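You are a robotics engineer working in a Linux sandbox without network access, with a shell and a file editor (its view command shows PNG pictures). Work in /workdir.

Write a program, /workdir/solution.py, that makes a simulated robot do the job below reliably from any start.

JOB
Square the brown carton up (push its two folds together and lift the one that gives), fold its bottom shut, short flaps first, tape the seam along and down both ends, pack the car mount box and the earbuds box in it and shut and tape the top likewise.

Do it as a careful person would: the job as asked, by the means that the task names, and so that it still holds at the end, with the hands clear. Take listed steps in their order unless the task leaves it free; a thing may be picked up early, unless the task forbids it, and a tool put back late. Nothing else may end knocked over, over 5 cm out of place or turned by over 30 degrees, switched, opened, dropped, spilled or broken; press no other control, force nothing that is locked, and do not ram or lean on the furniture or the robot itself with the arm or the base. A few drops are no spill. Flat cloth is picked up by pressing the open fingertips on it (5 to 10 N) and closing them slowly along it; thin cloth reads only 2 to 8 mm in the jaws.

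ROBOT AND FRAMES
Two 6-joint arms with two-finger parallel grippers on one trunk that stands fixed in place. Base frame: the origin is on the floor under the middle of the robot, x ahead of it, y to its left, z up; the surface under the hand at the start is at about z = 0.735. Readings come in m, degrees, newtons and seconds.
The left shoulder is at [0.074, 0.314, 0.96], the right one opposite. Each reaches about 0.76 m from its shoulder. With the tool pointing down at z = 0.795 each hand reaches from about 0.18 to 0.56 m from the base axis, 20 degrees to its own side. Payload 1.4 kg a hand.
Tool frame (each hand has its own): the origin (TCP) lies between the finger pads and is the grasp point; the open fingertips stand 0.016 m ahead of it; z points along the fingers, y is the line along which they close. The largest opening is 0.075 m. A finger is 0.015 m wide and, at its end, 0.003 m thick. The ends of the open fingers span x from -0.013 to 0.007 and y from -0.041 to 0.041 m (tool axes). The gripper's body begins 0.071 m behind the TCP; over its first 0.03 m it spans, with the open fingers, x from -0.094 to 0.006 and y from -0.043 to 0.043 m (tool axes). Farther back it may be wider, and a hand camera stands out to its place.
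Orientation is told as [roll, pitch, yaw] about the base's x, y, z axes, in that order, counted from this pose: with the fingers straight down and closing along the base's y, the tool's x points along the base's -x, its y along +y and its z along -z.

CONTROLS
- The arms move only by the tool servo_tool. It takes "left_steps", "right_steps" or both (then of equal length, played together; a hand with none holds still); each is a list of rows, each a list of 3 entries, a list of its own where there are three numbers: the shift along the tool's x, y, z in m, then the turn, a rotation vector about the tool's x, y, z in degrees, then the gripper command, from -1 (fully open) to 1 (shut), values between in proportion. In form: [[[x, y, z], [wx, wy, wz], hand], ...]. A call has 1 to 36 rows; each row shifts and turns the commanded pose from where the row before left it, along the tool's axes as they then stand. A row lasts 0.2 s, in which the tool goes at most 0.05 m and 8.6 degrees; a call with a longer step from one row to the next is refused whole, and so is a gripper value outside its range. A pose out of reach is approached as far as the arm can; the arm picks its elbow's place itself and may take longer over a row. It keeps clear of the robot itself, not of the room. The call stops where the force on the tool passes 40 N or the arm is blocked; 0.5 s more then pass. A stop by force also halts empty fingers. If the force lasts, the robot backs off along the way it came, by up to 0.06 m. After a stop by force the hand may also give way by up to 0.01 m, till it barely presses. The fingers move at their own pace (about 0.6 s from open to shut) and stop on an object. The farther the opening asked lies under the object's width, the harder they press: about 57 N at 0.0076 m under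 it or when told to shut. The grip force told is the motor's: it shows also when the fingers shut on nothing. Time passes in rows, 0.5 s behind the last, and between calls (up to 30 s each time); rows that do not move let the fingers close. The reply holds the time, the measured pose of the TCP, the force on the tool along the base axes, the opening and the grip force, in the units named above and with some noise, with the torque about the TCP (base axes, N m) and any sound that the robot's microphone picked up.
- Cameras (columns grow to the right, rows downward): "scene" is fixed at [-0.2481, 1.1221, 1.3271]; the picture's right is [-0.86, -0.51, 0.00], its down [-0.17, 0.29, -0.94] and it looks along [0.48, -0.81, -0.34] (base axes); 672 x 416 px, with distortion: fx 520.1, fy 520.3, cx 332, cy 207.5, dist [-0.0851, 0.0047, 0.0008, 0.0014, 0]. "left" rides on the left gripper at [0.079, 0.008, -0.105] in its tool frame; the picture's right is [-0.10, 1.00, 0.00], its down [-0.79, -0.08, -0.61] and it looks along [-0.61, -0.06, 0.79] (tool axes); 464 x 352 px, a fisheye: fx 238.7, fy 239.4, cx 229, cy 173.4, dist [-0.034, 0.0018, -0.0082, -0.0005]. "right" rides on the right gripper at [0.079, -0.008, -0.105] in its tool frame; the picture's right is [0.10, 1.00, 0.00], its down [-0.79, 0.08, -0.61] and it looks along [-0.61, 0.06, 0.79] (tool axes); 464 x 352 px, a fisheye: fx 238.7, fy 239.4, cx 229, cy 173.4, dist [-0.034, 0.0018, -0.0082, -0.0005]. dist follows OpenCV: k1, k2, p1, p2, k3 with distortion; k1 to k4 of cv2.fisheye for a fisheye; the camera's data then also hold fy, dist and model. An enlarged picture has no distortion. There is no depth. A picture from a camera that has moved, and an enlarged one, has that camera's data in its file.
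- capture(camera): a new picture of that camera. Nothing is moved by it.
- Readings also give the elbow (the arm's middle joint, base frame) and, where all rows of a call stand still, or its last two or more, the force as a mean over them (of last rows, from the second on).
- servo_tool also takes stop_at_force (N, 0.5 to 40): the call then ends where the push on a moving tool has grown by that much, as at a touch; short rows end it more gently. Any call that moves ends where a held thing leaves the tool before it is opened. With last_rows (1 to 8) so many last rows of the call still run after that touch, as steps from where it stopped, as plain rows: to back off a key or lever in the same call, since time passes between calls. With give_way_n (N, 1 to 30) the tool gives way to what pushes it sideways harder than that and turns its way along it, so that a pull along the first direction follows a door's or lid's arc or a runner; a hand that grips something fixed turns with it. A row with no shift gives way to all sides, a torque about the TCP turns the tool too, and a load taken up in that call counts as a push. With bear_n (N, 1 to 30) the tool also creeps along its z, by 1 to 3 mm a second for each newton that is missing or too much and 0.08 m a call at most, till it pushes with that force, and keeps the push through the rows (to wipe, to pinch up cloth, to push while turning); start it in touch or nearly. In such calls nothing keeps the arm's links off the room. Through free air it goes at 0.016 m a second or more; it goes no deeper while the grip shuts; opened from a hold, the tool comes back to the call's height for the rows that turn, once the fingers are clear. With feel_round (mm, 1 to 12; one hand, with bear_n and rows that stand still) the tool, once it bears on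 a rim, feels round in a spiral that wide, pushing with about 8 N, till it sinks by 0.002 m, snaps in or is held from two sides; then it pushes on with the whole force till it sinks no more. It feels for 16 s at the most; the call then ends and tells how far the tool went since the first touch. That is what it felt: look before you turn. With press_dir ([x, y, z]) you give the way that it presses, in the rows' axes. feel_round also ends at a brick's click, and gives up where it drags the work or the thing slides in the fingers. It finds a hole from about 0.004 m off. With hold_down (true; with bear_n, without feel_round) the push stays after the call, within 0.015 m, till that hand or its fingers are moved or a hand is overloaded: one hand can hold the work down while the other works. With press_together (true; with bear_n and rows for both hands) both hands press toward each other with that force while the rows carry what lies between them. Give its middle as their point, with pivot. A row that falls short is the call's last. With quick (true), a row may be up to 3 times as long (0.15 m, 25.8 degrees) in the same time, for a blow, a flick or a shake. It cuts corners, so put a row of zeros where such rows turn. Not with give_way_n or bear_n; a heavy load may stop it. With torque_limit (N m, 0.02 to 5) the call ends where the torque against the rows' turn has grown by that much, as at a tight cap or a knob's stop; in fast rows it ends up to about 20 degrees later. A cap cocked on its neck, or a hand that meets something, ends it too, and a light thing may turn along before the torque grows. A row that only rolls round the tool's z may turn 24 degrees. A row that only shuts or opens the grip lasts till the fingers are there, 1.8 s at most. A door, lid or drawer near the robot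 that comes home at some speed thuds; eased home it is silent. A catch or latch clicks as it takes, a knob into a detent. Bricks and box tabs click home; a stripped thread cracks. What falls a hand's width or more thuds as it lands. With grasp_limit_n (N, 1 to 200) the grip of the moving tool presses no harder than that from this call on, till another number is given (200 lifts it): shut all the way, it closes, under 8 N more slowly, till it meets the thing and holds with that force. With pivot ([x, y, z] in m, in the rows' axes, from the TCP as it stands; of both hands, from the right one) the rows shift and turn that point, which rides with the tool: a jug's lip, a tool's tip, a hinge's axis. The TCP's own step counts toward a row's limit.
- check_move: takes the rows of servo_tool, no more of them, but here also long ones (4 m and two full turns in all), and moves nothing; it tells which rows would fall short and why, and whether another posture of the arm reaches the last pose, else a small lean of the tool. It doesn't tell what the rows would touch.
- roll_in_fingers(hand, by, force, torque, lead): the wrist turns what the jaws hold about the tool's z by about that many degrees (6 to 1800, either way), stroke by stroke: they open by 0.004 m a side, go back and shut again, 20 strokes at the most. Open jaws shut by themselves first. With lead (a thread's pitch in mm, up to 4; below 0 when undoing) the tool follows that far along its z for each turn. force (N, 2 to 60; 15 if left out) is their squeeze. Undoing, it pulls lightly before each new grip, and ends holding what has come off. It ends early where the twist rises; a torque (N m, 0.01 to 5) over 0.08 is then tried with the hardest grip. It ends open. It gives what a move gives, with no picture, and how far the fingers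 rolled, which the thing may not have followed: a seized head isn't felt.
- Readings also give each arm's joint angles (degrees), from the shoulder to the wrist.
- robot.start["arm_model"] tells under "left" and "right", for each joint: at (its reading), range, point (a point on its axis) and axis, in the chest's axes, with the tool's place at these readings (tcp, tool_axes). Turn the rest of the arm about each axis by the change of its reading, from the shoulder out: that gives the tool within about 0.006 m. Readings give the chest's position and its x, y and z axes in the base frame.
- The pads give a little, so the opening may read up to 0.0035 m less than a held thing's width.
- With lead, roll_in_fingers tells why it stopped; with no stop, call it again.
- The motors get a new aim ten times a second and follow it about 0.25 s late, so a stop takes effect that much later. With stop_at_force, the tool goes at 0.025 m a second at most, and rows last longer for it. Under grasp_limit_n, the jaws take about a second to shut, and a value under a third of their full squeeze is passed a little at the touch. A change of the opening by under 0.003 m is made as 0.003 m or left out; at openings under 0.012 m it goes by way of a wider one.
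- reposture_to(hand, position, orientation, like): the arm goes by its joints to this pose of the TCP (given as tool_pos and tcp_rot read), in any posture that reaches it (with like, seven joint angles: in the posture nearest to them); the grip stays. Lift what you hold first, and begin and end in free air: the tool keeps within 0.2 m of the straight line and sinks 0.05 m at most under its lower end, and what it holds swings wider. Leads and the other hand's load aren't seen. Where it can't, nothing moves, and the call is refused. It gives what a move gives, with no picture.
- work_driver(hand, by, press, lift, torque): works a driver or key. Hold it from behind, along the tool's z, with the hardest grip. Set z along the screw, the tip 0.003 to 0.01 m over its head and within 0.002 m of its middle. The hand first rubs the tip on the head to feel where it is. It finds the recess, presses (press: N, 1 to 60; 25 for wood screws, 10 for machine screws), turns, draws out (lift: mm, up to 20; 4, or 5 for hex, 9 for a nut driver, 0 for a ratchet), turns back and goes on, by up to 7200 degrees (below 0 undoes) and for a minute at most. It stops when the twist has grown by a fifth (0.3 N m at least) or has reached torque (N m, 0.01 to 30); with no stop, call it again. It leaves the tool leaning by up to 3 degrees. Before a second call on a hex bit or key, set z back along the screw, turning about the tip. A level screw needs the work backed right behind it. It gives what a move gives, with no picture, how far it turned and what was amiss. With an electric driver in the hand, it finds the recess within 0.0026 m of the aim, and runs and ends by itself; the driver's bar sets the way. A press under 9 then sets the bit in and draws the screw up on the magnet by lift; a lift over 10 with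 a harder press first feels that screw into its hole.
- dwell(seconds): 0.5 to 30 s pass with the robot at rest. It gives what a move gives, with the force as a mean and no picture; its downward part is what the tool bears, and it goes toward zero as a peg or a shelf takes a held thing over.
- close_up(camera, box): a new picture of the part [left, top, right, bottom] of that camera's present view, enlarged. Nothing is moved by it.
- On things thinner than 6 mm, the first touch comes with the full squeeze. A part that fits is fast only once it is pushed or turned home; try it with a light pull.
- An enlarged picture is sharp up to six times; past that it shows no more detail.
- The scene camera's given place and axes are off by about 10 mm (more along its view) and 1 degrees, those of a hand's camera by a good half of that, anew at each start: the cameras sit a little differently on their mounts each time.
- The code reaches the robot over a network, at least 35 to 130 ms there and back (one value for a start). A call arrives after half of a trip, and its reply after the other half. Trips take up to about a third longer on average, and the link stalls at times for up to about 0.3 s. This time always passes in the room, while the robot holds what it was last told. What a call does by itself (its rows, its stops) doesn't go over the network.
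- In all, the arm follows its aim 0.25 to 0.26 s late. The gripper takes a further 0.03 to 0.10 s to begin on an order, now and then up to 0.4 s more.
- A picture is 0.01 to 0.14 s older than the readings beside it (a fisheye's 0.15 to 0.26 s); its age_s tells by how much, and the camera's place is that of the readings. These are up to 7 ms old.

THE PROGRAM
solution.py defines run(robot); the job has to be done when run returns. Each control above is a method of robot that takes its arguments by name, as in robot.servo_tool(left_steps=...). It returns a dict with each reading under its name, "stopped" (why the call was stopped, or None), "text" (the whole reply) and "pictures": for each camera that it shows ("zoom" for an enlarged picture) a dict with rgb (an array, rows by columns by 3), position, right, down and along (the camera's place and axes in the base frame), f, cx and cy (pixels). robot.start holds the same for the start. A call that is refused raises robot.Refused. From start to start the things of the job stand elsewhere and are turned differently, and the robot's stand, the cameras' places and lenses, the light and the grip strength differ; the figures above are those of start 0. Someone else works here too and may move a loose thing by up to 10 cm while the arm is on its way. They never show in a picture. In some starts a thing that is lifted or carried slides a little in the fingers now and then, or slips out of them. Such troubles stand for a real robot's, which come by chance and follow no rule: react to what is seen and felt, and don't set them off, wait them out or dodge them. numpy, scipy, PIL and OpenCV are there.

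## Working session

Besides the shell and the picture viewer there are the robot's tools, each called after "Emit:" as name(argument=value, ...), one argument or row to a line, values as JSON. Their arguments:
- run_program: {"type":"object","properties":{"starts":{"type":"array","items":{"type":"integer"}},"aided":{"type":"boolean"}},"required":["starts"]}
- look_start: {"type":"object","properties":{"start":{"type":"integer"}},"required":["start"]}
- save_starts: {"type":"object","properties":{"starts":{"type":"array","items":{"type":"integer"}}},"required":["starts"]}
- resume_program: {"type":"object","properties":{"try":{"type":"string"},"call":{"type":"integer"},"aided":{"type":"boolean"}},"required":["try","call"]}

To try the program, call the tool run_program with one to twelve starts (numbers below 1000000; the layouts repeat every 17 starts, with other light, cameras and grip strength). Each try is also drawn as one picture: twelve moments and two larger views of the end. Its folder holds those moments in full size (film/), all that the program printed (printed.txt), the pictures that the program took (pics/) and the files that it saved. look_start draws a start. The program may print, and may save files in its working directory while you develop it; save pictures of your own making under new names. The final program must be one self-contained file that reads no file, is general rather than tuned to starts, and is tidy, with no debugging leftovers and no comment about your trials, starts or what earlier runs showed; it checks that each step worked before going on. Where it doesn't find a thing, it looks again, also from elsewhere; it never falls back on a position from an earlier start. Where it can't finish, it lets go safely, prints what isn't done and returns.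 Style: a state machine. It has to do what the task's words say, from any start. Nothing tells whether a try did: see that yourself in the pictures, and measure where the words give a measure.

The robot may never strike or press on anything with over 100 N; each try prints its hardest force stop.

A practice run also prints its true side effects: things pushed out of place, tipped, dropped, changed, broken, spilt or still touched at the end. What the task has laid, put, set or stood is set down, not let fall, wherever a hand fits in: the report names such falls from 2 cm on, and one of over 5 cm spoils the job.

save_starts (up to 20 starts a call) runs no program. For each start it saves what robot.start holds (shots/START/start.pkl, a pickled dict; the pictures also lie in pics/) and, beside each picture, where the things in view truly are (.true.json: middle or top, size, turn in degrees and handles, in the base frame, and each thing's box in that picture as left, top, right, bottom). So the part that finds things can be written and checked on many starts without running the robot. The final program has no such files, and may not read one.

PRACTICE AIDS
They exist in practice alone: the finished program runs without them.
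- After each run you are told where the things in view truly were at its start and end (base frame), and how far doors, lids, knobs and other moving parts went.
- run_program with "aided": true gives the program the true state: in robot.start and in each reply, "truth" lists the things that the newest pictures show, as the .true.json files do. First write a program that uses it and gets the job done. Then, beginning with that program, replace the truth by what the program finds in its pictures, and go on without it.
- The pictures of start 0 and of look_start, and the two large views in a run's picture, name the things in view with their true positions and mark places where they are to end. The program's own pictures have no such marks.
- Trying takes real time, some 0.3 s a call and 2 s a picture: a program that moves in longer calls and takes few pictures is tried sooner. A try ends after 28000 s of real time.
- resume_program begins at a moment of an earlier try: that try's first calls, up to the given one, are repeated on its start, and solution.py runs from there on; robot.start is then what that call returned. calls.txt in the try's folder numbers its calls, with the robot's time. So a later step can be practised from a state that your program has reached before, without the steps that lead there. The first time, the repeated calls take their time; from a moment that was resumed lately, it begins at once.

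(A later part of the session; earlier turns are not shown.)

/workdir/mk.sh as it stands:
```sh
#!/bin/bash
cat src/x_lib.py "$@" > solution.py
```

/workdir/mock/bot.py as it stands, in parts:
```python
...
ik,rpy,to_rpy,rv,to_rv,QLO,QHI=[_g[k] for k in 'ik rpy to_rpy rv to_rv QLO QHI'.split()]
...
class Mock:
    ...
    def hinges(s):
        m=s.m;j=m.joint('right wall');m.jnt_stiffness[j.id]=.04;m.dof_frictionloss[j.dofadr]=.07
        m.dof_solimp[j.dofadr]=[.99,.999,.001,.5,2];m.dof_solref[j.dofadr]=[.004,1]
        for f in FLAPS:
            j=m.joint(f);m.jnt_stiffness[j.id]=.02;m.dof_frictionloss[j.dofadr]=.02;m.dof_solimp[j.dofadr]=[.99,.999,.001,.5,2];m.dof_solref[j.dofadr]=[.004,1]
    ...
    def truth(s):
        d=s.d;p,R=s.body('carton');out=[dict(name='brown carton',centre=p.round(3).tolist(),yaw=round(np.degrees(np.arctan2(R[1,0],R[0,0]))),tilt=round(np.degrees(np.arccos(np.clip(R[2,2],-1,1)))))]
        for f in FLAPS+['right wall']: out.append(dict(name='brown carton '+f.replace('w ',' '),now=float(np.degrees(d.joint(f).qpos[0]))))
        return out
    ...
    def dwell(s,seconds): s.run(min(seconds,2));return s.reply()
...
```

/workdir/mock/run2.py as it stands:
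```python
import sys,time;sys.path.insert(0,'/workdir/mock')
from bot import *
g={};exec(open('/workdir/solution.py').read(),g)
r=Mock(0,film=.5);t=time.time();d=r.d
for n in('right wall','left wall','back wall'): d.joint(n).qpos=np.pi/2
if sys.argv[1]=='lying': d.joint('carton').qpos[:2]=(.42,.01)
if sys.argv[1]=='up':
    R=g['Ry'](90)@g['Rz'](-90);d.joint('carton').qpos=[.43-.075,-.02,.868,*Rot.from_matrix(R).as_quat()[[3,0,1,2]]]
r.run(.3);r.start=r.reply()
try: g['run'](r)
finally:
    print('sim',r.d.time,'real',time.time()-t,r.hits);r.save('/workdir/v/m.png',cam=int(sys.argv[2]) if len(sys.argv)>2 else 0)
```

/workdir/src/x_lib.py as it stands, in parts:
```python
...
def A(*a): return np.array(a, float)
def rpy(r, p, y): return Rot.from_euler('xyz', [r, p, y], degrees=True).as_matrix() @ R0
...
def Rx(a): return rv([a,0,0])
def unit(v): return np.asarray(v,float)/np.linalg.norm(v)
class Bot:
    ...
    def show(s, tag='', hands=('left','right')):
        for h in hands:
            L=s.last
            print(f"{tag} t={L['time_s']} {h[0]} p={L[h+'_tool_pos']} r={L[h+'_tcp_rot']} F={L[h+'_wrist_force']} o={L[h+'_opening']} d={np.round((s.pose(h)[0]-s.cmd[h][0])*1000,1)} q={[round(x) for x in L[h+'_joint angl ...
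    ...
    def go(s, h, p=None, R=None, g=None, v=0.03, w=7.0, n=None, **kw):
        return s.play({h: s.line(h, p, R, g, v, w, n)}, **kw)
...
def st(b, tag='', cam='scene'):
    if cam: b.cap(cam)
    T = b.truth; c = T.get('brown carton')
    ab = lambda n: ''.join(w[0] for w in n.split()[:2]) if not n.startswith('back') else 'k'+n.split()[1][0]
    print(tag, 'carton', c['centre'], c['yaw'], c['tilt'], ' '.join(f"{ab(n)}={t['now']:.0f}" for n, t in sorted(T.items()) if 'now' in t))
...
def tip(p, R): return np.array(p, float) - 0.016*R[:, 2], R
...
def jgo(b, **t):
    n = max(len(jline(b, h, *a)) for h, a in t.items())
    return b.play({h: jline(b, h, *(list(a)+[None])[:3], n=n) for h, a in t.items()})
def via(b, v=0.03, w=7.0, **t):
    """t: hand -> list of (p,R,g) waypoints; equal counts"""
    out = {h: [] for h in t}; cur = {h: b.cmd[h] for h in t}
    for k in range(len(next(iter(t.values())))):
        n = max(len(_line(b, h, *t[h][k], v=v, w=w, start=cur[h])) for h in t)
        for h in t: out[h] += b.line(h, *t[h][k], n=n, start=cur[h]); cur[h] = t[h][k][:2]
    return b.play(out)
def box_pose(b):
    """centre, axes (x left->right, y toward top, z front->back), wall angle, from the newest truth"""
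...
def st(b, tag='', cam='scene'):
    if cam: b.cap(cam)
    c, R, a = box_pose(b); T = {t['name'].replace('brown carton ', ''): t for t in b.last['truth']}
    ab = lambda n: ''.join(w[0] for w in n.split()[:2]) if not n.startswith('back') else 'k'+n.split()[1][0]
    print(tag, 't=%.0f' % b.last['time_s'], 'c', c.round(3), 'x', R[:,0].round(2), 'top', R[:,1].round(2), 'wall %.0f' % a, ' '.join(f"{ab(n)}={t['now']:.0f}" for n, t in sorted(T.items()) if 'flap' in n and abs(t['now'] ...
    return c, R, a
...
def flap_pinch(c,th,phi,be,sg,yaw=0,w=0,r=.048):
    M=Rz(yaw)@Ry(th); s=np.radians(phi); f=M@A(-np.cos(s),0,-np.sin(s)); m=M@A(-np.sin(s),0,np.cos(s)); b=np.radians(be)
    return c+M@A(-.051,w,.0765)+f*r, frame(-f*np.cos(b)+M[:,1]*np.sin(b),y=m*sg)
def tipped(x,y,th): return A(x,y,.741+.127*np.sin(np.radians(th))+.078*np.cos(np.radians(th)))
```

Emit:
resume_program(
  try="012_start0",
  call=34,
  aided=true,
)

```text
start 0: the program ran to its end; ended at 70 s after 22 calls; force stops 0; side effects: none; picture: runs/021_start0/film.png
truly, at the start (base frame, m): brown carton middle [0.435, -0.01, 0.743], turned -90.0 degrees; car mount box middle [0.335, 0.272, 0.765], turned -138.0 degrees; brown carton inside top [0.39, -0.01, 0.819], turned -90.0 degrees; earbuds box middle [0.555, 0.281, 0.757], turned 176.0 degrees; red tape gun middle [0.479, -0.436, 0.77], turned 10.0 degrees; brown carton right bottom flap middle [0.35, -0.196, 0.745], turned to -0.0 degrees (shut 90.0, open 0.0); brown carton back bottom flap middle [0.346, -0.16, 0.752], turned to 0.0 degrees (shut 90.0, open 0.0); short pink lead middle [0.519, 0.688, 0.737]; brown carton back wall middle [0.435, -0.16, 0.752], turned to 178.0 degrees (shut 90.0, open 0.0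); short blue lead middle [0.519, 0.773, 0.737]; narrow pink plug middle [0.602, 0.669, 0.739], turned -90.0 degrees; brown carton back top flap middle [0.524, -0.16, 0.752], turned to 0.0 degrees (shut 90.0, open 0.0); wide pink plug middle [0.601, 0.709, 0.739], turned -90.0 degrees; short white lead middle [0.519, 0.858, 0.737]; narrow blue plug middle [0.602, 0.754, 0.739], turned -90.0 degrees; wide blue plug middle [0.601, 0.794, 0.739], turned -90.0 degrees
truly, at the end (base frame, m): brown carton middle [0.428, 0.026, 0.867], turned -89.0 degrees; car mount box middle [0.335, 0.273, 0.765], turned -138.0 degrees; brown carton inside top [0.504, 0.027, 0.912], turned -89.0 degrees; earbuds box middle [0.555, 0.281, 0.757], turned 176.0 degrees; brown carton back bottom flap middle [0.573, -0.017, 0.956], turned to 2.7 degrees (shut 90.0, open 0.0); brown carton front bottom flap middle [0.428, 0.026, 0.956], turned to 0.6 degrees (shut 90.0, open 0.0); brown carton right bottom flap middle [0.502, -0.108, 0.952], turned to -0.7 degrees (shut 90.0, open 0.0); brown carton left bottom flap middle [0.501, 0.116, 0.952], turned to -0.0 degrees (shut 90.0, open 0.0); brown carton back wall middle [0.575, -0.017, 0.867], turned to 107.4 degrees (shut 90.0, open 0.0); brown carton right wall middle [0.502, -0.108, 0.867], turned to 72.6 degrees (shut 90.0, open 0.0); brown carton left wall middle [0.501, 0.116, 0.867], turned to 72.6 degrees (shut 90.0, open 0.0); brown carton right top flap middle [0.502, -0.107, 0.783], turned to -0.0 degrees (shut 90.0, open 0.0); brown carton back top flap middle [0.575, -0.017, 0.779], turned to 0.8 degrees (shut 90.0, open 0.0); brown carton front top flap middle [0.429, 0.026, 0.779], turned to 1.5 degrees (shut 90.0, open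 0.0); brown carton left top flap middle [0.501, 0.116, 0.783], turned to -0.0 degrees (shut 90.0, open 0.0); packing board middle [0.485, -0.085, 0.738], turned -90.0 degrees
truly, parts that move: brown carton right bottom flap turns from 90 (shut) to 0 (open) degrees: -0 at the start, -0.7 to -0 on the way, -0.7 at the end; brown carton back bottom flap turns from 90 (shut) to 0 (open) degrees: 0 at the start, -12.3 to 15.8 on the way, 2.7 at the end; brown carton back wall turns from 90 (shut) to 0 (open) degrees: 178 at the start, 95.9 to 178 on the way, 107.4 at the end; brown carton back top flap turns from 90 (shut) to 0 (open) degrees: 0 at the start, 0 to 0.8 on the way, 0.8 at the end; brown carton left wall turns from 90 (shut) to 0 (open) degrees: 84.1 at the start, 72.6 to 84.1 on the way, 72.6 at the end; brown carton left top flap turns from 90 (shut) to 0 (open) degrees: -0 at the start, -0 to -0 on the way, -0 at the end; brown carton left bottom flap turns from 90 (shut) to 0 (open) degrees: -0 at the start, -0 to -0 on the way, -0 at the end; brown carton right wall turns from 90 (shut) to 0 (open) degrees: 84.1 at the start, 72.6 to 84.1 on the way, 72.6 at the end
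s0 t=47 c [0.42  0.01  0.819] x [-0.01 -1.    0.  ] top [ 1.   -0.01  0.  ] wall 84 
pre t=54.6 r p=[0.2761, -0.018, 0.9199] r=[-70.7, -12.2, 117.8] F=[-0.8, 0.5, 3.0] o=0.0751 d=[0.1 0.9 6.7] q=[75, 4, 0, 156, -45, 130, -60] 
at t=56 c [0.42  0.01  0.819] x [-0.01 -1.    0.  ] top [ 1.   -0.01  0.  ] wall 84 
shut t=58.6 r p=[0.323, 0.0069, 0.9126] r=[-70.1, -9.4, 117.8] F=[-0.3, -0.6, -0.1] o=0.0027 d=[-1.4 -3.8 -1.1] q=[68, 13, 0, 147, -47, 124, -66] 
shut t=59 c [0.424 0.01  0.824] x [-0.02 -1.   -0.  ] top [ 1.   -0.01 -0.09] wall 83 kb=-12 ft=4
th20 t=61 c [ 0.44  -0.004  0.86 ] x [ 0.06 -1.   -0.05] top [ 0.93  0.08 -0.36] wall 82 kb=-8
th40 t=62 c [ 0.41  -0.002  0.876] x [ 0.06 -1.   -0.06] top [ 0.84  0.08 -0.53] wall 82 kb=-7 ft=3
th50 t=63 c [ 0.379 -0.001  0.882] x [ 0.05 -1.   -0.07] top [ 0.8   0.08 -0.59] wall 82 kb=-7 ft=3
th70 t=65 c [0.423 0.    0.891] x [ 0.04 -1.   -0.08] top [ 0.54  0.09 -0.84] wall 82 kb=2 ft=8
th90 t=67 c [ 0.479 -0.001  0.882] x [ 0.04 -1.   -0.08] top [ 0.14  0.09 -0.99] wall 78 kb=16 ft=11
open t=69 c [0.47  0.001 0.879] x [ 0.04 -1.   -0.  ] top [ 0.18  0.01 -0.98] wall 73 kb=3 ft=2
clear t=70 c [0.502 0.004 0.868] x [ 0.01 -1.    0.  ] top [-0. -0. -1.] wall 73 kb=3 ft=2
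```

```bash
cd /workdir; tail -3 runs/021_start0/calls.txt | cut -c1-150
cat > src/e12.py <<'E'
S=(('left',1),('right',-1)); UP=A(0,0,1)
def shortP(c,R,a,sg,ang,r=.05,roll=30,pit=-28):
    u=unit(-R[:,0]*[1,1,0]); w=unit(np.cos(np.radians(a))*R[:,0]+np.sin(np.radians(a))*R[:,2]); n=np.cross(UP,w); n*=np.sign(n@u)*sg
    t=np.radians(ang); H=c+sg*u*.112+UP*.047
    return (*tip(H+n*(-r*np.sin(t)+.004*np.cos(t))+UP*(r*np.cos(t)+.004*np.sin(t)),Rx(-sg*roll)@rpy(0,pit,0)),1)
def run(robot):
    b = Bot(robot); c,R,a=st(b,'s0')
    P=lambda sg,ang,r=.05: shortP(c,R,a,sg,ang,r,roll=35-max(0,ang)*.2)
    jgo(b,right=(A(.45,-.2,1.08),rpy(30,-45,0),1),left=(A(.45,.25,1.05),rpy(-30,-40,0),1))
    jgo(b,**{h:(P(sg,-20)[0]+A(0,sg*.02,0),*P(sg,-20)[1:]) for h,sg in S})
    for top in (45,90,125):
        via(b,v=.015,**{h:[P(sg,x) for x in np.arange(-15,top+1,15)]+[P(sg,top)] for h,sg in S}); b.show(); st(b,'push%d'%top)
        via(b,**{h:[P(sg,x) for x in np.arange(top,-20,-30)]+[P(sg,-20)] for h,sg in S}); c,R,a=st(b,'rel')
    robot.dwell(seconds=4); st(b,'later')
E
./mk.sh src/e12.py; sed -i 's/\[.43-.075,-.02,.868/[float(sys.argv[3])-.075 if len(sys.argv)>3 else .355,0,.868/' mock/run2.py; python3 mock/run2.py up 0 .5
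```

```text
54 69.1 s capture
55 70.3 s servo_tool
56 70.4 s capture
s0 t=1 c [ 0.5   -0.     0.867] x [-0. -1.  0.] top [-0. -0. -1.] wall 90 
 t=7.1 l p=[0.4938, 0.0905, 0.9693] r=[-29.6, -25.6, 13.6] F=[-8.6, 5.3, -3.0] o=0 d=[1.3 4.8 4.4] q=[19, 22, 0, 88, 34, 78, 30] 
 t=7.1 r p=[0.4938, -0.0901, 0.9698] r=[29.7, -25.7, -13.6] F=[-8.6, -5.2, -2.9] o=0 d=[ 1.3 -4.4  4.9] q=[19, 22, 0, 88, 34, 78, 30] 
push45 t=7 c [0.503 0.    0.867] x [ 0. -1.  0.] top [-0. -0. -1.] wall 90 kt=2 lb=37 rb=37
rel t=9 c [0.503 0.    0.867] x [ 0. -1.  0.] top [ 0. -0. -1.] wall 90 kt=2 lb=37 rb=37
 t=11.3 l p=[0.4969, 0.0671, 0.939] r=[-20.7, -27.3, 9.5] F=[-8.8, 5.8, -2.1] o=0 d=[1.5 0.9 7.5] q=[24, 28, 0, 84, 35, 87, 30] 
 t=11.3 r p=[0.4972, -0.0667, 0.9393] r=[20.7, -27.4, -9.5] F=[-8.8, -5.8, -2.0] o=0 d=[ 1.5 -0.6  7.8] q=[24, 28, 0, 84, 35, 87, 30] 
push90 t=12 c [0.504 0.    0.867] x [ 0. -1. -0.] top [-0.  0. -1.] wall 90 kt=3 lb=81 rb=81
rel t=13 c [0.504 0.    0.867] x [ 0. -1.  0.] top [-0. -0. -1.] wall 90 kt=3 lb=63 rb=63
 t=16.1 l p=[0.4973, 0.0699, 0.9119] r=[-13.4, -28.0, 6.5] F=[-6.1, 4.4, 0.3] o=0 d=[ 1.4 -1.4  9.4] q=[26, 31, 0, 83, 35, 93, 29] 
 t=16.1 r p=[0.4977, -0.0692, 0.912] r=[13.5, -28.0, -6.5] F=[-6.1, -4.3, 0.3] o=0 d=[1.3 1.9 9.5] q=[26, 31, 0, 83, 35, 93, 29] 
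push125 t=16 c [0.504 0.    0.867] x [ 0. -1. -0.] top [ 0.  0. -1.] wall 90 kt=3 ft=-1 lb=116 rb=116
rel t=18 c [0.504 0.    0.867] x [ 0. -1.  0.] top [-0. -0. -1.] wall 90 kt=3 lb=63 rb=63
later t=20 c [0.504 0.    0.867] x [ 0. -1.  0.] top [-0. -0. -1.] wall 90 kt=3 ft=-1 lb=63 rb=63
sim 20.399999999999572 real 1.2427120208740234 {}
```

Emit:
resume_program(
  try="021_start0",
  call=56,
  aided=true,
)

```text
start 0: the program ran to its end; ended at 94 s after 17 calls; force stops 0; side effects: none; picture: runs/022_start0/film.png
truly, at the start (base frame, m): brown carton middle [0.435, -0.01, 0.743], turned -90.0 degrees; car mount box middle [0.335, 0.272, 0.765], turned -138.0 degrees; brown carton inside top [0.39, -0.01, 0.819], turned -90.0 degrees; earbuds box middle [0.555, 0.281, 0.757], turned 176.0 degrees; red tape gun middle [0.479, -0.436, 0.77], turned 10.0 degrees; brown carton right bottom flap middle [0.35, -0.196, 0.745], turned to -0.0 degrees (shut 90.0, open 0.0); brown carton back bottom flap middle [0.346, -0.16, 0.752], turned to 0.0 degrees (shut 90.0, open 0.0); short pink lead middle [0.519, 0.688, 0.737]; brown carton back wall middle [0.435, -0.16, 0.752], turned to 178.0 degrees (shut 90.0, open 0.0); short blue lead middle [0.519, 0.773, 0.737]; narrow pink plug middle [0.602, 0.669, 0.739], turned -90.0 degrees; brown carton back top flap middle [0.524, -0.16, 0.752], turned to 0.0 degrees (shut 90.0, open 0.0); wide pink plug middle [0.601, 0.709, 0.739], turned -90.0 degrees; short white lead middle [0.519, 0.858, 0.737]; narrow blue plug middle [0.602, 0.754, 0.739], turned -90.0 degrees; wide blue plug middle [0.601, 0.794, 0.739], turned -90.0 degrees
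truly, at the end (base frame, m): brown carton middle [0.46, -0.041, 0.867], turned -8.0 degrees; car mount box middle [0.335, 0.273, 0.765], turned -138.0 degrees; brown carton inside top [0.471, 0.035, 0.912], turned -8.0 degrees; earbuds box middle [0.555, 0.281, 0.757], turned 176.0 degrees; brown carton left bottom flap middle [0.404, 0.029, 0.952], turned to 1.3 degrees (shut 90.0, open 0.0); brown carton left wall middle [0.404, 0.03, 0.867], turned to 52.6 degrees (shut 90.0, open 0.0); brown carton right bottom flap middle [0.624, -0.003, 0.952], turned to 1.4 degrees (shut 90.0, open 0.0); brown carton front bottom flap middle [0.46, -0.042, 0.956], turned to -1.4 degrees (shut 90.0, open 0.0); brown carton back bottom flap middle [0.567, 0.068, 0.956], turned to -0.0 degrees (shut 90.0, open 0.0); brown carton right wall middle [0.624, -0.003, 0.867], turned to 52.6 degrees (shut 90.0, open 0.0); brown carton back wall middle [0.567, 0.068, 0.867], turned to 127.4 degrees (shut 90.0, open 0.0); brown carton left top flap middle [0.404, 0.03, 0.783], turned to -0.0 degrees (shut 90.0, open 0.0); brown carton right top flap middle [0.624, -0.003, 0.783], turned to -0.0 degrees (shut 90.0, open 0.0); brown carton front top flap middle [0.46, -0.042, 0.779], turned to -0.3 degrees (shut 90.0, open 0.0); brown carton back top flap middle [0.568, 0.068, 0.779], turned to -0.3 degrees (shut 90.0, open 0.0); packing board middle [0.485, -0.085, 0.738], turned -90.0 degrees
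truly, parts that move: brown carton right bottom flap turns from 90 (shut) to 0 (open) degrees: -0 at the start, -0.7 to 3.1 on the way, 1.4 at the end; brown carton back bottom flap turns from 90 (shut) to 0 (open) degrees: 0 at the start, -12.3 to 15.8 on the way, -0 at the end; brown carton back wall turns from 90 (shut) to 0 (open) degrees: 178 at the start, 95.9 to 178 on the way, 127.4 at the end; brown carton back top flap turns from 90 (shut) to 0 (open) degrees: 0 at the start, -0.3 to 1.3 on the way, -0.3 at the end; brown carton left wall turns from 90 (shut) to 0 (open) degrees: 84.1 at the start, 26.2 to 84.1 on the way, 52.6 at the end; brown carton left top flap turns from 90 (shut) to 0 (open) degrees: -0 at the start, -0 to -0 on the way, -0 at the end; brown carton left bottom flap turns from 90 (shut) to 0 (open) degrees: -0 at the start, -0 to 11.1 on the way, 1.3 at the end; brown carton right wall turns from 90 (shut) to 0 (open) degrees: 84.1 at the start, 26.2 to 84.1 on the way, 52.6 at the end
s0 t=70 c [0.501 0.004 0.867] x [ 0.01 -1.   -0.  ] top [ 0.  0. -1.] wall 73 kb=3 ft=2
 t=76.9 l p=[0.4881, 0.1157, 0.9697] r=[-26.3, -28.0, 14.4] F=[-1.9, 6.1, 0.6] o=0.0 d=[ 4.6 24.2  4.5] q=[18, 18, 0, 92, 33, 81, 28] 
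 t=76.9 r p=[0.5087, -0.1085, 0.9647] r=[25.3, -25.9, -15.0] F=[-2.6, -7.4, 0.8] o=0.0 d=[  4.2 -25.9  -0.5] q=[18, 25, 0, 83, 37, 82, 30] 
push45 t=77 c [0.517 0.005 0.867] x [ 0.15 -0.99 -0.  ] top [ 0.  0. -1.] wall 65 kb=2 kt=1 fb=-3 lb=11 rb=1
rel t=78 c [0.514 0.006 0.867] x [ 0.18 -0.98 -0.  ] top [ 0.  0. -1.] wall 65 kb=2 kt=1 fb=-1 lb=2 rb=1
 t=81.5 l p=[0.4706, 0.0872, 0.9415] r=[-17.2, -28.2, 8.1] F=[-3.4, 3.4, 3.5] o=0.0 d=[-3.9 15.4  9.7] q=[25, 21, 0, 92, 34, 90, 29] 
 t=81.5 r p=[0.5464, -0.0755, 0.9388] r=[17.4, -28.6, -10.3] F=[-2.4, -4.3, 0.0] o=0.0 d=[  7.  -15.7   7. ] q=[22, 38, 0, 66, 42, 90, 28] 
push90 t=82 c [0.533 0.006 0.867] x [ 0.7  -0.71 -0.  ] top [-0.  0. -1.] wall 37 fb=-4 lb=6 rb=3
rel t=83 c [ 0.534 -0.025  0.867] x [ 0.73 -0.68  0.  ] top [ 0.  0. -1.] wall 62 lb=1 rb=1
 t=87.5 l p=[0.4529, 0.02, 0.9146] r=[-11.8, -27.8, 6.1] F=[-1.3, 2.6, 2.8] o=0.0 d=[-6.2  6.5 11.8] q=[35, 29, 0, 85, 37, 99, 36] 
 t=87.5 r p=[0.6178, -0.0647, 0.9461] r=[16.8, -34.1, -10.0] F=[3.9, -2.0, 7.8] o=0.0 d=[23.9 -1.7 43.3] q=[22, 59, 0, 30, 54, 92, 26] 
push125 t=88 c [ 0.542 -0.013  0.867] x [ 0.99 -0.14  0.  ] top [ 0.  0. -1.] wall 26 kb=-2 fb=-4 ft=-2 lb=6 rb=3
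rel t=90 c [0.514 0.013 0.867] x [ 0.99 -0.14  0.  ] top [ 0.  0. -1.] wall 53 fb=-1 lb=1 rb=1
later t=90 c [0.514 0.013 0.867] x [ 0.99 -0.14  0.  ] top [ 0.  0. -1.] wall 53 fb=-1 lb=1 rb=1
```

```bash
cd /workdir
cat > src/e13.py <<'E'
S=(('left',1),('right',-1)); UP=A(0,0,1)
def shortP(c,R,sg,ang,r=.05,roll=30,pit=-28):
    u=unit(-R[:,0]*[1,1,0]); n=u*sg
    t=np.radians(ang); H=c+sg*u*.112+UP*.047
    return (*tip(H+n*(-r*np.sin(t)+.004*np.cos(t))+UP*(r*np.cos(t)+.004*np.sin(t)),rv(np.cross(u,UP)*-sg*roll)@rpy(0,pit,0)),1)
def overbend(b,hold):
    c,R,a=box_pose(b); f=c-R@A(.0765*np.cos(np.radians(a)),0,.0765*np.sin(np.radians(a)))
    P=lambda t,d:(*tip(f+R@A(.03+.153*np.cos(np.radians(t)),0,.153*np.sin(np.radians(t))+d),rpy(15,-12,0)),1)
    jgo(b,right=(A(.36,-.22,.99),rpy(0,-30,0),1),left=(A(.35,.40,.98),rpy(0,-10,0),-1))
    via(b,right=[P(a,.04)]); via(b,v=.012,right=[P(a,-.01),P(100,-.012),P(115,-.012),P(135,-.018)]); b.show('',['right']); st(b,'bent')
    b.r.dwell(seconds=hold)
    via(b,v=.008,right=[P(115,0),P(100,.004),P(90,.02),P(90,.06)]); st(b,'rel'); b.r.dwell(seconds=3); st(b,'later')
def flip(b):
    c,R,a=box_pose(b); yaw=np.degrees(np.arctan2(R[1,1],R[0,1]))
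    p,Rr=flap_pinch(c,0,-22,30,-1,yaw)
    jgo(b,right=(p-Rr[:,2]*.06+A(0,0,.05),Rr,-1))
    via(b,right=[(p-Rr[:,2]*.06+A(0,0,-.02),Rr,-1)])
    via(b,v=.015,right=[(p+A(0,0,-.012),Rr,-1),(p,Rr,-1)])
    b.go('right',g=1,n=5); st(b,'shut')
    def W(th,foot,ph,dz,g):
        t=np.radians(th); return (*flap_pinch(tipped(foot-.127*np.cos(t)+.0765*np.sin(t),c[1],th)+UP*dz,th,ph,40,-1,yaw),g)
    via(b,v=.015,w=4,right=[W(20,.52,-18,0,1),W(45,.43,-15,.01,1),W(50,.35,-15,.012,1)]); st(b,'hang')
    via(b,v=.015,w=4,right=[W(50,.35,-15,-.012,1),W(72,.35,-5,-.01,1)]); st(b,'72')
    b.go('right',g=.45,n=3); st(b,'loose')
    via(b,v=.01,w=4,right=[W(82,.35,5,0,.45),W(92,.35,12,0,.45)]); st(b,'90')
    p,Rr=b.cmd['right']; b.go('right',p+A(0,0,.07)); st(b,'clear')
def run(robot):
    b = Bot(robot); st(b,'s0'); overbend(b,20); flip(b)
    c,R,a=box_pose(b)
    P=lambda sg,ang,r=.05: shortP(c,R,sg,ang,r,roll=35-max(0,ang)*.2,pit=-22)
    jgo(b,right=(A(.42,-.2,1.08),rpy(30,-45,0),1),left=(A(.42,.25,1.05),rpy(-30,-40,0),1))
    jgo(b,**{h:(P(sg,-20)[0]+A(0,sg*.02,0),*P(sg,-20)[1:]) for h,sg in S})
    for top in (45,90,125):
        via(b,v=.015,**{h:[P(sg,x) for x in np.arange(-15,top+1,15)]+[P(sg,top)] for h,sg in S}); b.show(); st(b,'push%d'%top)
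        if b.truth['left bottom flap']['now']<15: return
        via(b,**{h:[P(sg,x) for x in np.arange(top,-20,-30)]+[P(sg,-20)] for h,sg in S}); c,R,a=st(b,'rel')
    robot.dwell(seconds=4); st(b,'later')
E
./mk.sh src/e13.py; sed -i "s/j=m.joint('right wall');m.jnt_stiffness\[j.id\]=.04;m.dof_frictionloss\[j.dofadr\]=.07/j=m.joint('right wall');m.jnt_stiffness[j.id]=.15;m.dof_frictionloss[j.dofadr]=.05;m.qpos_spring[j.qposadr]=1.35/" mock/bot.py; python3 mock/run2.py lying 0
```

```text
s0 t=1 c [0.42  0.011 0.818] x [ 0. -1. -0.] top [1. 0. 0.] wall 91 rb=-4 rt=-4
 t=8.9 r p=[0.4198, 0.086, 0.8587] r=[17.0, -12.5, -0.4] F=[-9.3, -10.2, -0.1] o=0 d=[ 3.   1.8 12.1] q=[42, 50, 0, 61, 48, 86, 42] 
bent t=9 c [0.42  0.067 0.791] x [ 0.01 -1.    0.  ] top [1.   0.01 0.  ] wall 140 rb=-4 rt=-3
rel t=17 c [0.42  0.025 0.816] x [ 0.01 -1.   -0.  ] top [1.   0.01 0.  ] wall 101 rb=-4 rt=-3
later t=19 c [0.42  0.024 0.816] x [ 0.01 -1.   -0.  ] top [ 1.    0.01 -0.  ] wall 101 rb=-4 rt=-3
shut t=29 c [0.424 0.037 0.818] x [ 0.01 -1.    0.  ] top [ 1.    0.01 -0.  ] wall 90 kb=-21 kt=3 ft=1 rb=-4 rt=-3
hang t=33 c [0.339 0.06  0.897] x [ 0.07 -0.99 -0.15] top [ 0.72  0.15 -0.68] wall 85 kb=-22 kt=3 fb=-8 ft=1 lb=-1 rb=-3 rt=-3
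72 t=36 c [0.372 0.064 0.889] x [ 0.04 -0.99 -0.11] top [ 0.22  0.12 -0.97] wall 77 kt=2 fb=-7 ft=2 rb=-3 rt=-3
loose t=38 c [0.383 0.081 0.876] x [-0.01 -1.    0.  ] top [ 0.14 -0.   -0.99] wall 77 kb=6 kt=2 fb=-7 ft=2 rb=-3 rt=-3
90 t=40 c [0.414 0.08  0.871] x [-0. -1.  0.] top [-0.06  0.   -1.  ] wall 77 kb=2 kt=6 fb=-7 ft=2 rb=-3 rt=-3
!! reach right [0.501 0.025 1.031] [-12.9625 -39.2735  98.6211] [ 31.  52.  22.  76.  61. -55.] -3.8
MOCK: reach t=41.0 right [ 31.  52.  22.  75.  61. -55.] -3.6
clear t=42 c [0.417 0.074 0.867] x [ 0.08 -1.    0.  ] top [-0. -0. -1.] wall 77 kb=-3 kt=7 fb=-7 ft=2 rb=-3 rt=-4
STOPPED the force on the tool passed its limit
STOPPED the force on the tool passed its limit
STOPPED the force on the tool passed its limit
 t=44.0 l p=[0.35, 0.4033, 0.9799] r=[0.0, -9.5, 0.4] F=[0.0, 0.0, 0.0] o=0 d=[0. 0. 0.] q=[-19, 8, 0, 95, 68, 87, -18] the force on the tool passed its limit
 t=44.0 r p=[0.4986, 0.026, 1.0319] r=[-12.4, -39.4, 97.5] F=[-5.7, -2.9, -4.3] o=0 d=[0. 0. 0.] q=[32, 51, 0, 24, 75, 61, -54] the force on the tool passed its limit
push45 t=44 c [0.417 0.074 0.867] x [ 0.08 -1.    0.  ] top [-0. -0. -1.] wall 77 kb=-3 kt=7 fb=-7 ft=2 rb=-3 rt=-4
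sim 44.10000000000793 real 2.230213165283203 {}
```

```bash
cd /workdir; sed -i "s/b.go('right',p+A(0,0,.07)); st(b,'clear')/b.go('right',p-Rr[:,2]*.08+UP*.01); st(b,'clear')/; s/np.sin(t),c\[1\],th)/np.sin(t),c[1] if th<46 else -.03,th)/" src/e13.py; ./mk.sh src/e13.py; python3 mock/run2.py lying 0 | cut -c1-150 | tail -14
```

```text
 t=48.5 l p=[0.3975, 0.1156, 0.9679] r=[-28.1, -19.3, 10.1] F=[-7.4, 5.4, -2.3] o=0 d=[-1.7  4.4  2.5] q=[19, 6, 0, 106, 38, 74, 28] 
 t=48.5 r p=[0.3998, -0.065, 0.9694] r=[28.6, -21.3, -10.9] F=[-5.9, -6.2, -2.8] o=0 d=[ 3.9 -4.3  4.1] q=[27, 9, 0, 104, 34, 80, 36] 
push45 t=49 c [0.405 0.025 0.867] x [-0.03 -1.   -0.  ] top [-0.  0. -1.] wall 78 kb=-11 kt=7 fb=-7 ft=2 lb=39 lt=-1 rb=36 rt=-3
rel t=50 c [0.405 0.025 0.867] x [-0.03 -1.    0.  ] top [-0.  0. -1.] wall 78 kb=-11 kt=7 fb=-7 ft=3 lb=39 lt=-1 rb=36 rt=-3
 t=52.7 l p=[0.4053, 0.0956, 0.9462] r=[-19.7, -22.3, 7.7] F=[-6.5, 7.2, 2.4] o=0 d=[ 4.8  4.  14.1] q=[25, 11, 0, 104, 36, 85, 30] 
 t=52.7 r p=[0.4075, -0.0445, 0.9472] r=[20.3, -24.3, -8.4] F=[-5.5, -8.1, 0.9] o=0 d=[10.7 -3.5 15.2] q=[33, 15, 0, 99, 35, 90, 37] 
push90 t=53 c [0.412 0.025 0.866] x [-0.03 -1.    0.  ] top [-0.01  0.   -1.  ] wall 79 kb=-28 kt=12 fb=-31 ft=-2 lb=71 lt=-1 rb=70 rt=-5
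rel t=55 c [0.411 0.025 0.866] x [-0.04 -1.    0.  ] top [-0.01  0.   -1.  ] wall 79 kb=-28 kt=12 fb=-31 lb=63 lt=-1 rb=63 rt=-5
 t=57.5 l p=[0.4263, 0.0955, 0.9381] r=[-14.9, -26.9, 7.0] F=[-7.2, 8.1, 8.8] o=0 d=[18.7 -1.2 35.6] q=[27, 14, 0, 102, 34, 92, 30] 
 t=57.5 r p=[0.4207, -0.0419, 0.9383] r=[15.9, -27.3, -7.3] F=[-7.6, -9.4, 6.8] o=0 d=[18.3  3.9 35.9] q=[34, 18, 0, 96, 35, 95, 36] 
push125 t=58 c [0.43  0.026 0.862] x [-0.04 -1.   -0.  ] top [-0.04  0.   -1.  ] wall 81 kb=-32 kt=25 fb=-34 ft=-13 lb=76 lt=1 rb=75 rt=-8
rel t=60 c [0.422 0.026 0.863] x [-0.05 -1.   -0.  ] top [-0.05  0.   -1.  ] wall 82 kb=-32 kt=25 fb=-33 ft=-7 lb=63 rb=63 rt=-8
later t=62 c [0.422 0.026 0.863] x [-0.06 -1.   -0.  ] top [-0.05  0.   -1.  ] wall 82 kb=-32 kt=25 fb=-33 ft=-7 lb=63 rb=63 rt=-8
sim 61.80000000002956 real 3.3259572982788086 {}
```

Emit:
resume_program(
  try="012_start0",
  call=34,
  aided=true,
)

```text
start 0: the program ran to its end; ended at 130 s after 41 calls; force stops 0; side effects: none; picture: runs/023_start0/film.png
truly, at the start (base frame, m): brown carton middle [0.435, -0.01, 0.743], turned -90.0 degrees; car mount box middle [0.335, 0.272, 0.765], turned -138.0 degrees; brown carton inside top [0.39, -0.01, 0.819], turned -90.0 degrees; earbuds box middle [0.555, 0.281, 0.757], turned 176.0 degrees; red tape gun middle [0.479, -0.436, 0.77], turned 10.0 degrees; brown carton right bottom flap middle [0.35, -0.196, 0.745], turned to -0.0 degrees (shut 90.0, open 0.0); brown carton back bottom flap middle [0.346, -0.16, 0.752], turned to 0.0 degrees (shut 90.0, open 0.0); short pink lead middle [0.519, 0.688, 0.737]; brown carton back wall middle [0.435, -0.16, 0.752], turned to 178.0 degrees (shut 90.0, open 0.0); short blue lead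 middle [0.519, 0.773, 0.737]; narrow pink plug middle [0.602, 0.669, 0.739], turned -90.0 degrees; brown carton back top flap middle [0.524, -0.16, 0.752], turned to 0.0 degrees (shut 90.0, open 0.0); wide pink plug middle [0.601, 0.709, 0.739], turned -90.0 degrees; short white lead middle [0.519, 0.858, 0.737]; narrow blue plug middle [0.602, 0.754, 0.739], turned -90.0 degrees; wide blue plug middle [0.601, 0.794, 0.739], turned -90.0 degrees
truly, at the end (base frame, m): brown carton middle [0.352, 0.03, 0.867], turned -90.0 degrees; car mount box middle [0.335, 0.273, 0.765], turned -138.0 degrees; brown carton inside top [0.429, 0.029, 0.912], turned -90.0 degrees; earbuds box middle [0.555, 0.281, 0.757], turned 176.0 degrees; brown carton right bottom flap middle [0.429, -0.061, 0.942], turned to 42.3 degrees (shut 90.0, open 0.0); brown carton left bottom flap middle [0.428, 0.112, 0.943], turned to 42.1 degrees (shut 90.0, open 0.0); brown carton right wall middle [0.428, -0.086, 0.867], turned to 87.2 degrees (shut 90.0, open 0.0); brown carton left wall middle [0.43, 0.137, 0.867], turned to 87.2 degrees (shut 90.0, open 0.0); brown carton front bottom flap middle [0.351, 0.03, 0.956], turned to -1.5 degrees (shut 90.0, open 0.0); brown carton back bottom flap middle [0.507, 0.021, 0.956], turned to -1.5 degrees (shut 90.0, open 0.0); brown carton back wall middle [0.506, 0.021, 0.867], turned to 92.8 degrees (shut 90.0, open 0.0); brown carton right top flap middle [0.428, -0.086, 0.783], turned to 0.0 degrees (shut 90.0, open 0.0); brown carton left top flap middle [0.43, 0.137, 0.783], turned to -0.0 degrees (shut 90.0, open 0.0); brown carton front top flap middle [0.353, 0.03, 0.779], turned to 1.8 degrees (shut 90.0, open 0.0); packing board middle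 [0.485, -0.085, 0.738], turned -90.0 degrees; brown carton back top flap middle [0.504, 0.021, 0.779], turned to 1.9 degrees (shut 90.0, open 0.0)
truly, parts that move: brown carton right bottom flap turns from 90 (shut) to 0 (open) degrees: -0 at the start, -0 to 84 on the way, 42.3 at the end; brown carton back bottom flap turns from 90 (shut) to 0 (open) degrees: 0 at the start, -12.8 to 11.1 on the way, -1.5 at the end; brown carton back wall turns from 90 (shut) to 0 (open) degrees: 178 at the start, 45 to 178 on the way, 92.8 at the end; brown carton back top flap turns from 90 (shut) to 0 (open) degrees: 0 at the start, 0 to 7 on the way, 1.9 at the end; brown carton left wall turns from 90 (shut) to 0 (open) degrees: 84.1 at the start, 79.2 to 135 on the way, 87.2 at the end; brown carton left top flap turns from 90 (shut) to 0 (open) degrees: -0 at the start, -0 to -0 on the way, -0 at the end; brown carton left bottom flap turns from 90 (shut) to 0 (open) degrees: -0 at the start, -0 to 83.9 on the way, 42.1 at the end; brown carton right wall turns from 90 (shut) to 0 (open) degrees: 84.1 at the start, 79.2 to 135 on the way, 87.2 at the end
7.1, -12.8, -0.1] F=[-3.9, -4.7, 3.1] o=0.0 d=[ 2.  -2.5 19. ] q=[43, 50, 0, 60, 49, 86, 42] 
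bent t=56 c [0.42  0.073 0.8  ] x [-0.01 -1.    0.05] top [ 1.   -0.01  0.  ] wall 135 
rel t=82 c [0.419 0.023 0.82 ] x [-0.01 -1.   -0.  ] top [ 1.   -0.01  0.  ] wall 92 
later t=82 c [0.419 0.023 0.82 ] x [-0.01 -1.   -0.  ] top [ 1.   -0.01  0.  ] wall 92 
shut t=96 c [0.423 0.023 0.825] x [-0.02 -1.   -0.01] top [ 1.   -0.02 -0.08] wall 92 kb=-13
hang t=100 c [0.339 0.01  0.902] x [ 0.09 -0.98 -0.16] top [ 0.59  0.18 -0.78] wall 88 kb=-5
72 t=102 c [0.4   0.008 0.892] x [ 0.05 -0.98 -0.17] top [ 0.19  0.17 -0.97] wall 83 kb=11 ft=8
loose t=104 c [0.394 0.034 0.881] x [-0.01 -1.   -0.  ] top [ 0.22 -0.   -0.98] wall 80 ft=2
90 t=107 c [0.423 0.034 0.867] x [-0.02 -1.   -0.  ] top [-0.  0. -1.] wall 80 kb=2 ft=2
clear t=108 c [0.423 0.034 0.867] x [-0.02 -1.   -0.  ] top [-0.  0. -1.] wall 80 kb=2 ft=2
 t=114.6 l p=[0.4203, 0.1366, 0.9793] r=[-26.0, -22.4, 10.7] F=[-3.2, 5.5, 2.0] o=0.0 d=[ 2.2 17.1 13.4] q=[16, 8, 0, 102, 40, 76, 25] 
 t=114.6 r p=[0.4192, -0.0727, 0.9708] r=[26.3, -20.9, -10.9] F=[-3.2, -7.0, 1.9] o=0.0 d=[  3.8 -20.2   5. ] q=[25, 13, 0, 98, 38, 80, 34] 
push45 t=115 c [0.427 0.034 0.867] x [-0.01 -1.   -0.  ] top [-0.  0. -1.] wall 79 kb=-1 kt=2 lb=18 rb=20
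rel t=116 c [0.427 0.034 0.867] x [-0. -1. -0.] top [ 0.  0. -1.] wall 79 kb=-1 kt=2 lb=5 rb=7
 t=118.7 l p=[0.4343, 0.1281, 0.9592] r=[-15.0, -26.8, 8.3] F=[-0.8, 8.1, 4.4] o=0.0 d=[13.7 28.  26.7] q=[22, 12, 0, 100, 38, 90, 27] 
 t=118.7 r p=[0.429, -0.0481, 0.9574] r=[18.7, -23.4, -8.1] F=[-5.0, -7.8, 6.2] o=0.0 d=[  8.6 -15.5  24.9] q=[31, 19, 0, 90, 41, 89, 35] 
push90 t=119 c [0.432 0.033 0.867] x [ 0. -1.  0.] top [-0. -0. -1.] wall 80 kb=-9 kt=5 fb=-4 ft=-1 lb=33 rb=50
rel t=120 c [0.426 0.028 0.867] x [ 0. -1. -0.] top [ 0.  0. -1.] wall 84 kb=-1 kt=2 fb=-1 lb=14 rb=24
 t=123.5 l p=[0.4284, 0.0921, 0.9361] r=[-14.7, -25.5, 5.1] F=[-0.3, -1.0, 4.9] o=0.0 d=[ 8.9 -7.2 32.6] q=[27, 16, 0, 99, 36, 90, 28] 
 t=123.5 r p=[0.4274, -0.0383, 0.93] r=[14.9, -23.7, -5.4] F=[-2.3, -1.5, 5.4] o=0.0 d=[ 7.4  5.  26.5] q=[33, 23, 0, 91, 39, 92, 35] 
push125 t=124 c [0.434 0.026 0.867] x [-0.01 -1.    0.  ] top [-0. -0. -1.] wall 87 kb=-2 kt=7 fb=-2 ft=-2 lb=84 rb=84
rel t=125 c [0.429 0.026 0.867] x [-0.01 -1.    0.  ] top [ 0. -0. -1.] wall 87 kb=-2 kt=2 fb=-2 ft=2 lb=42 rb=42
later t=125 c [0.429 0.026 0.867] x [-0.01 -1.    0.  ] top [ 0. -0. -1.] wall 87 kb=-2 kt=2 fb=-2 ft=2 lb=42 rb=42
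```

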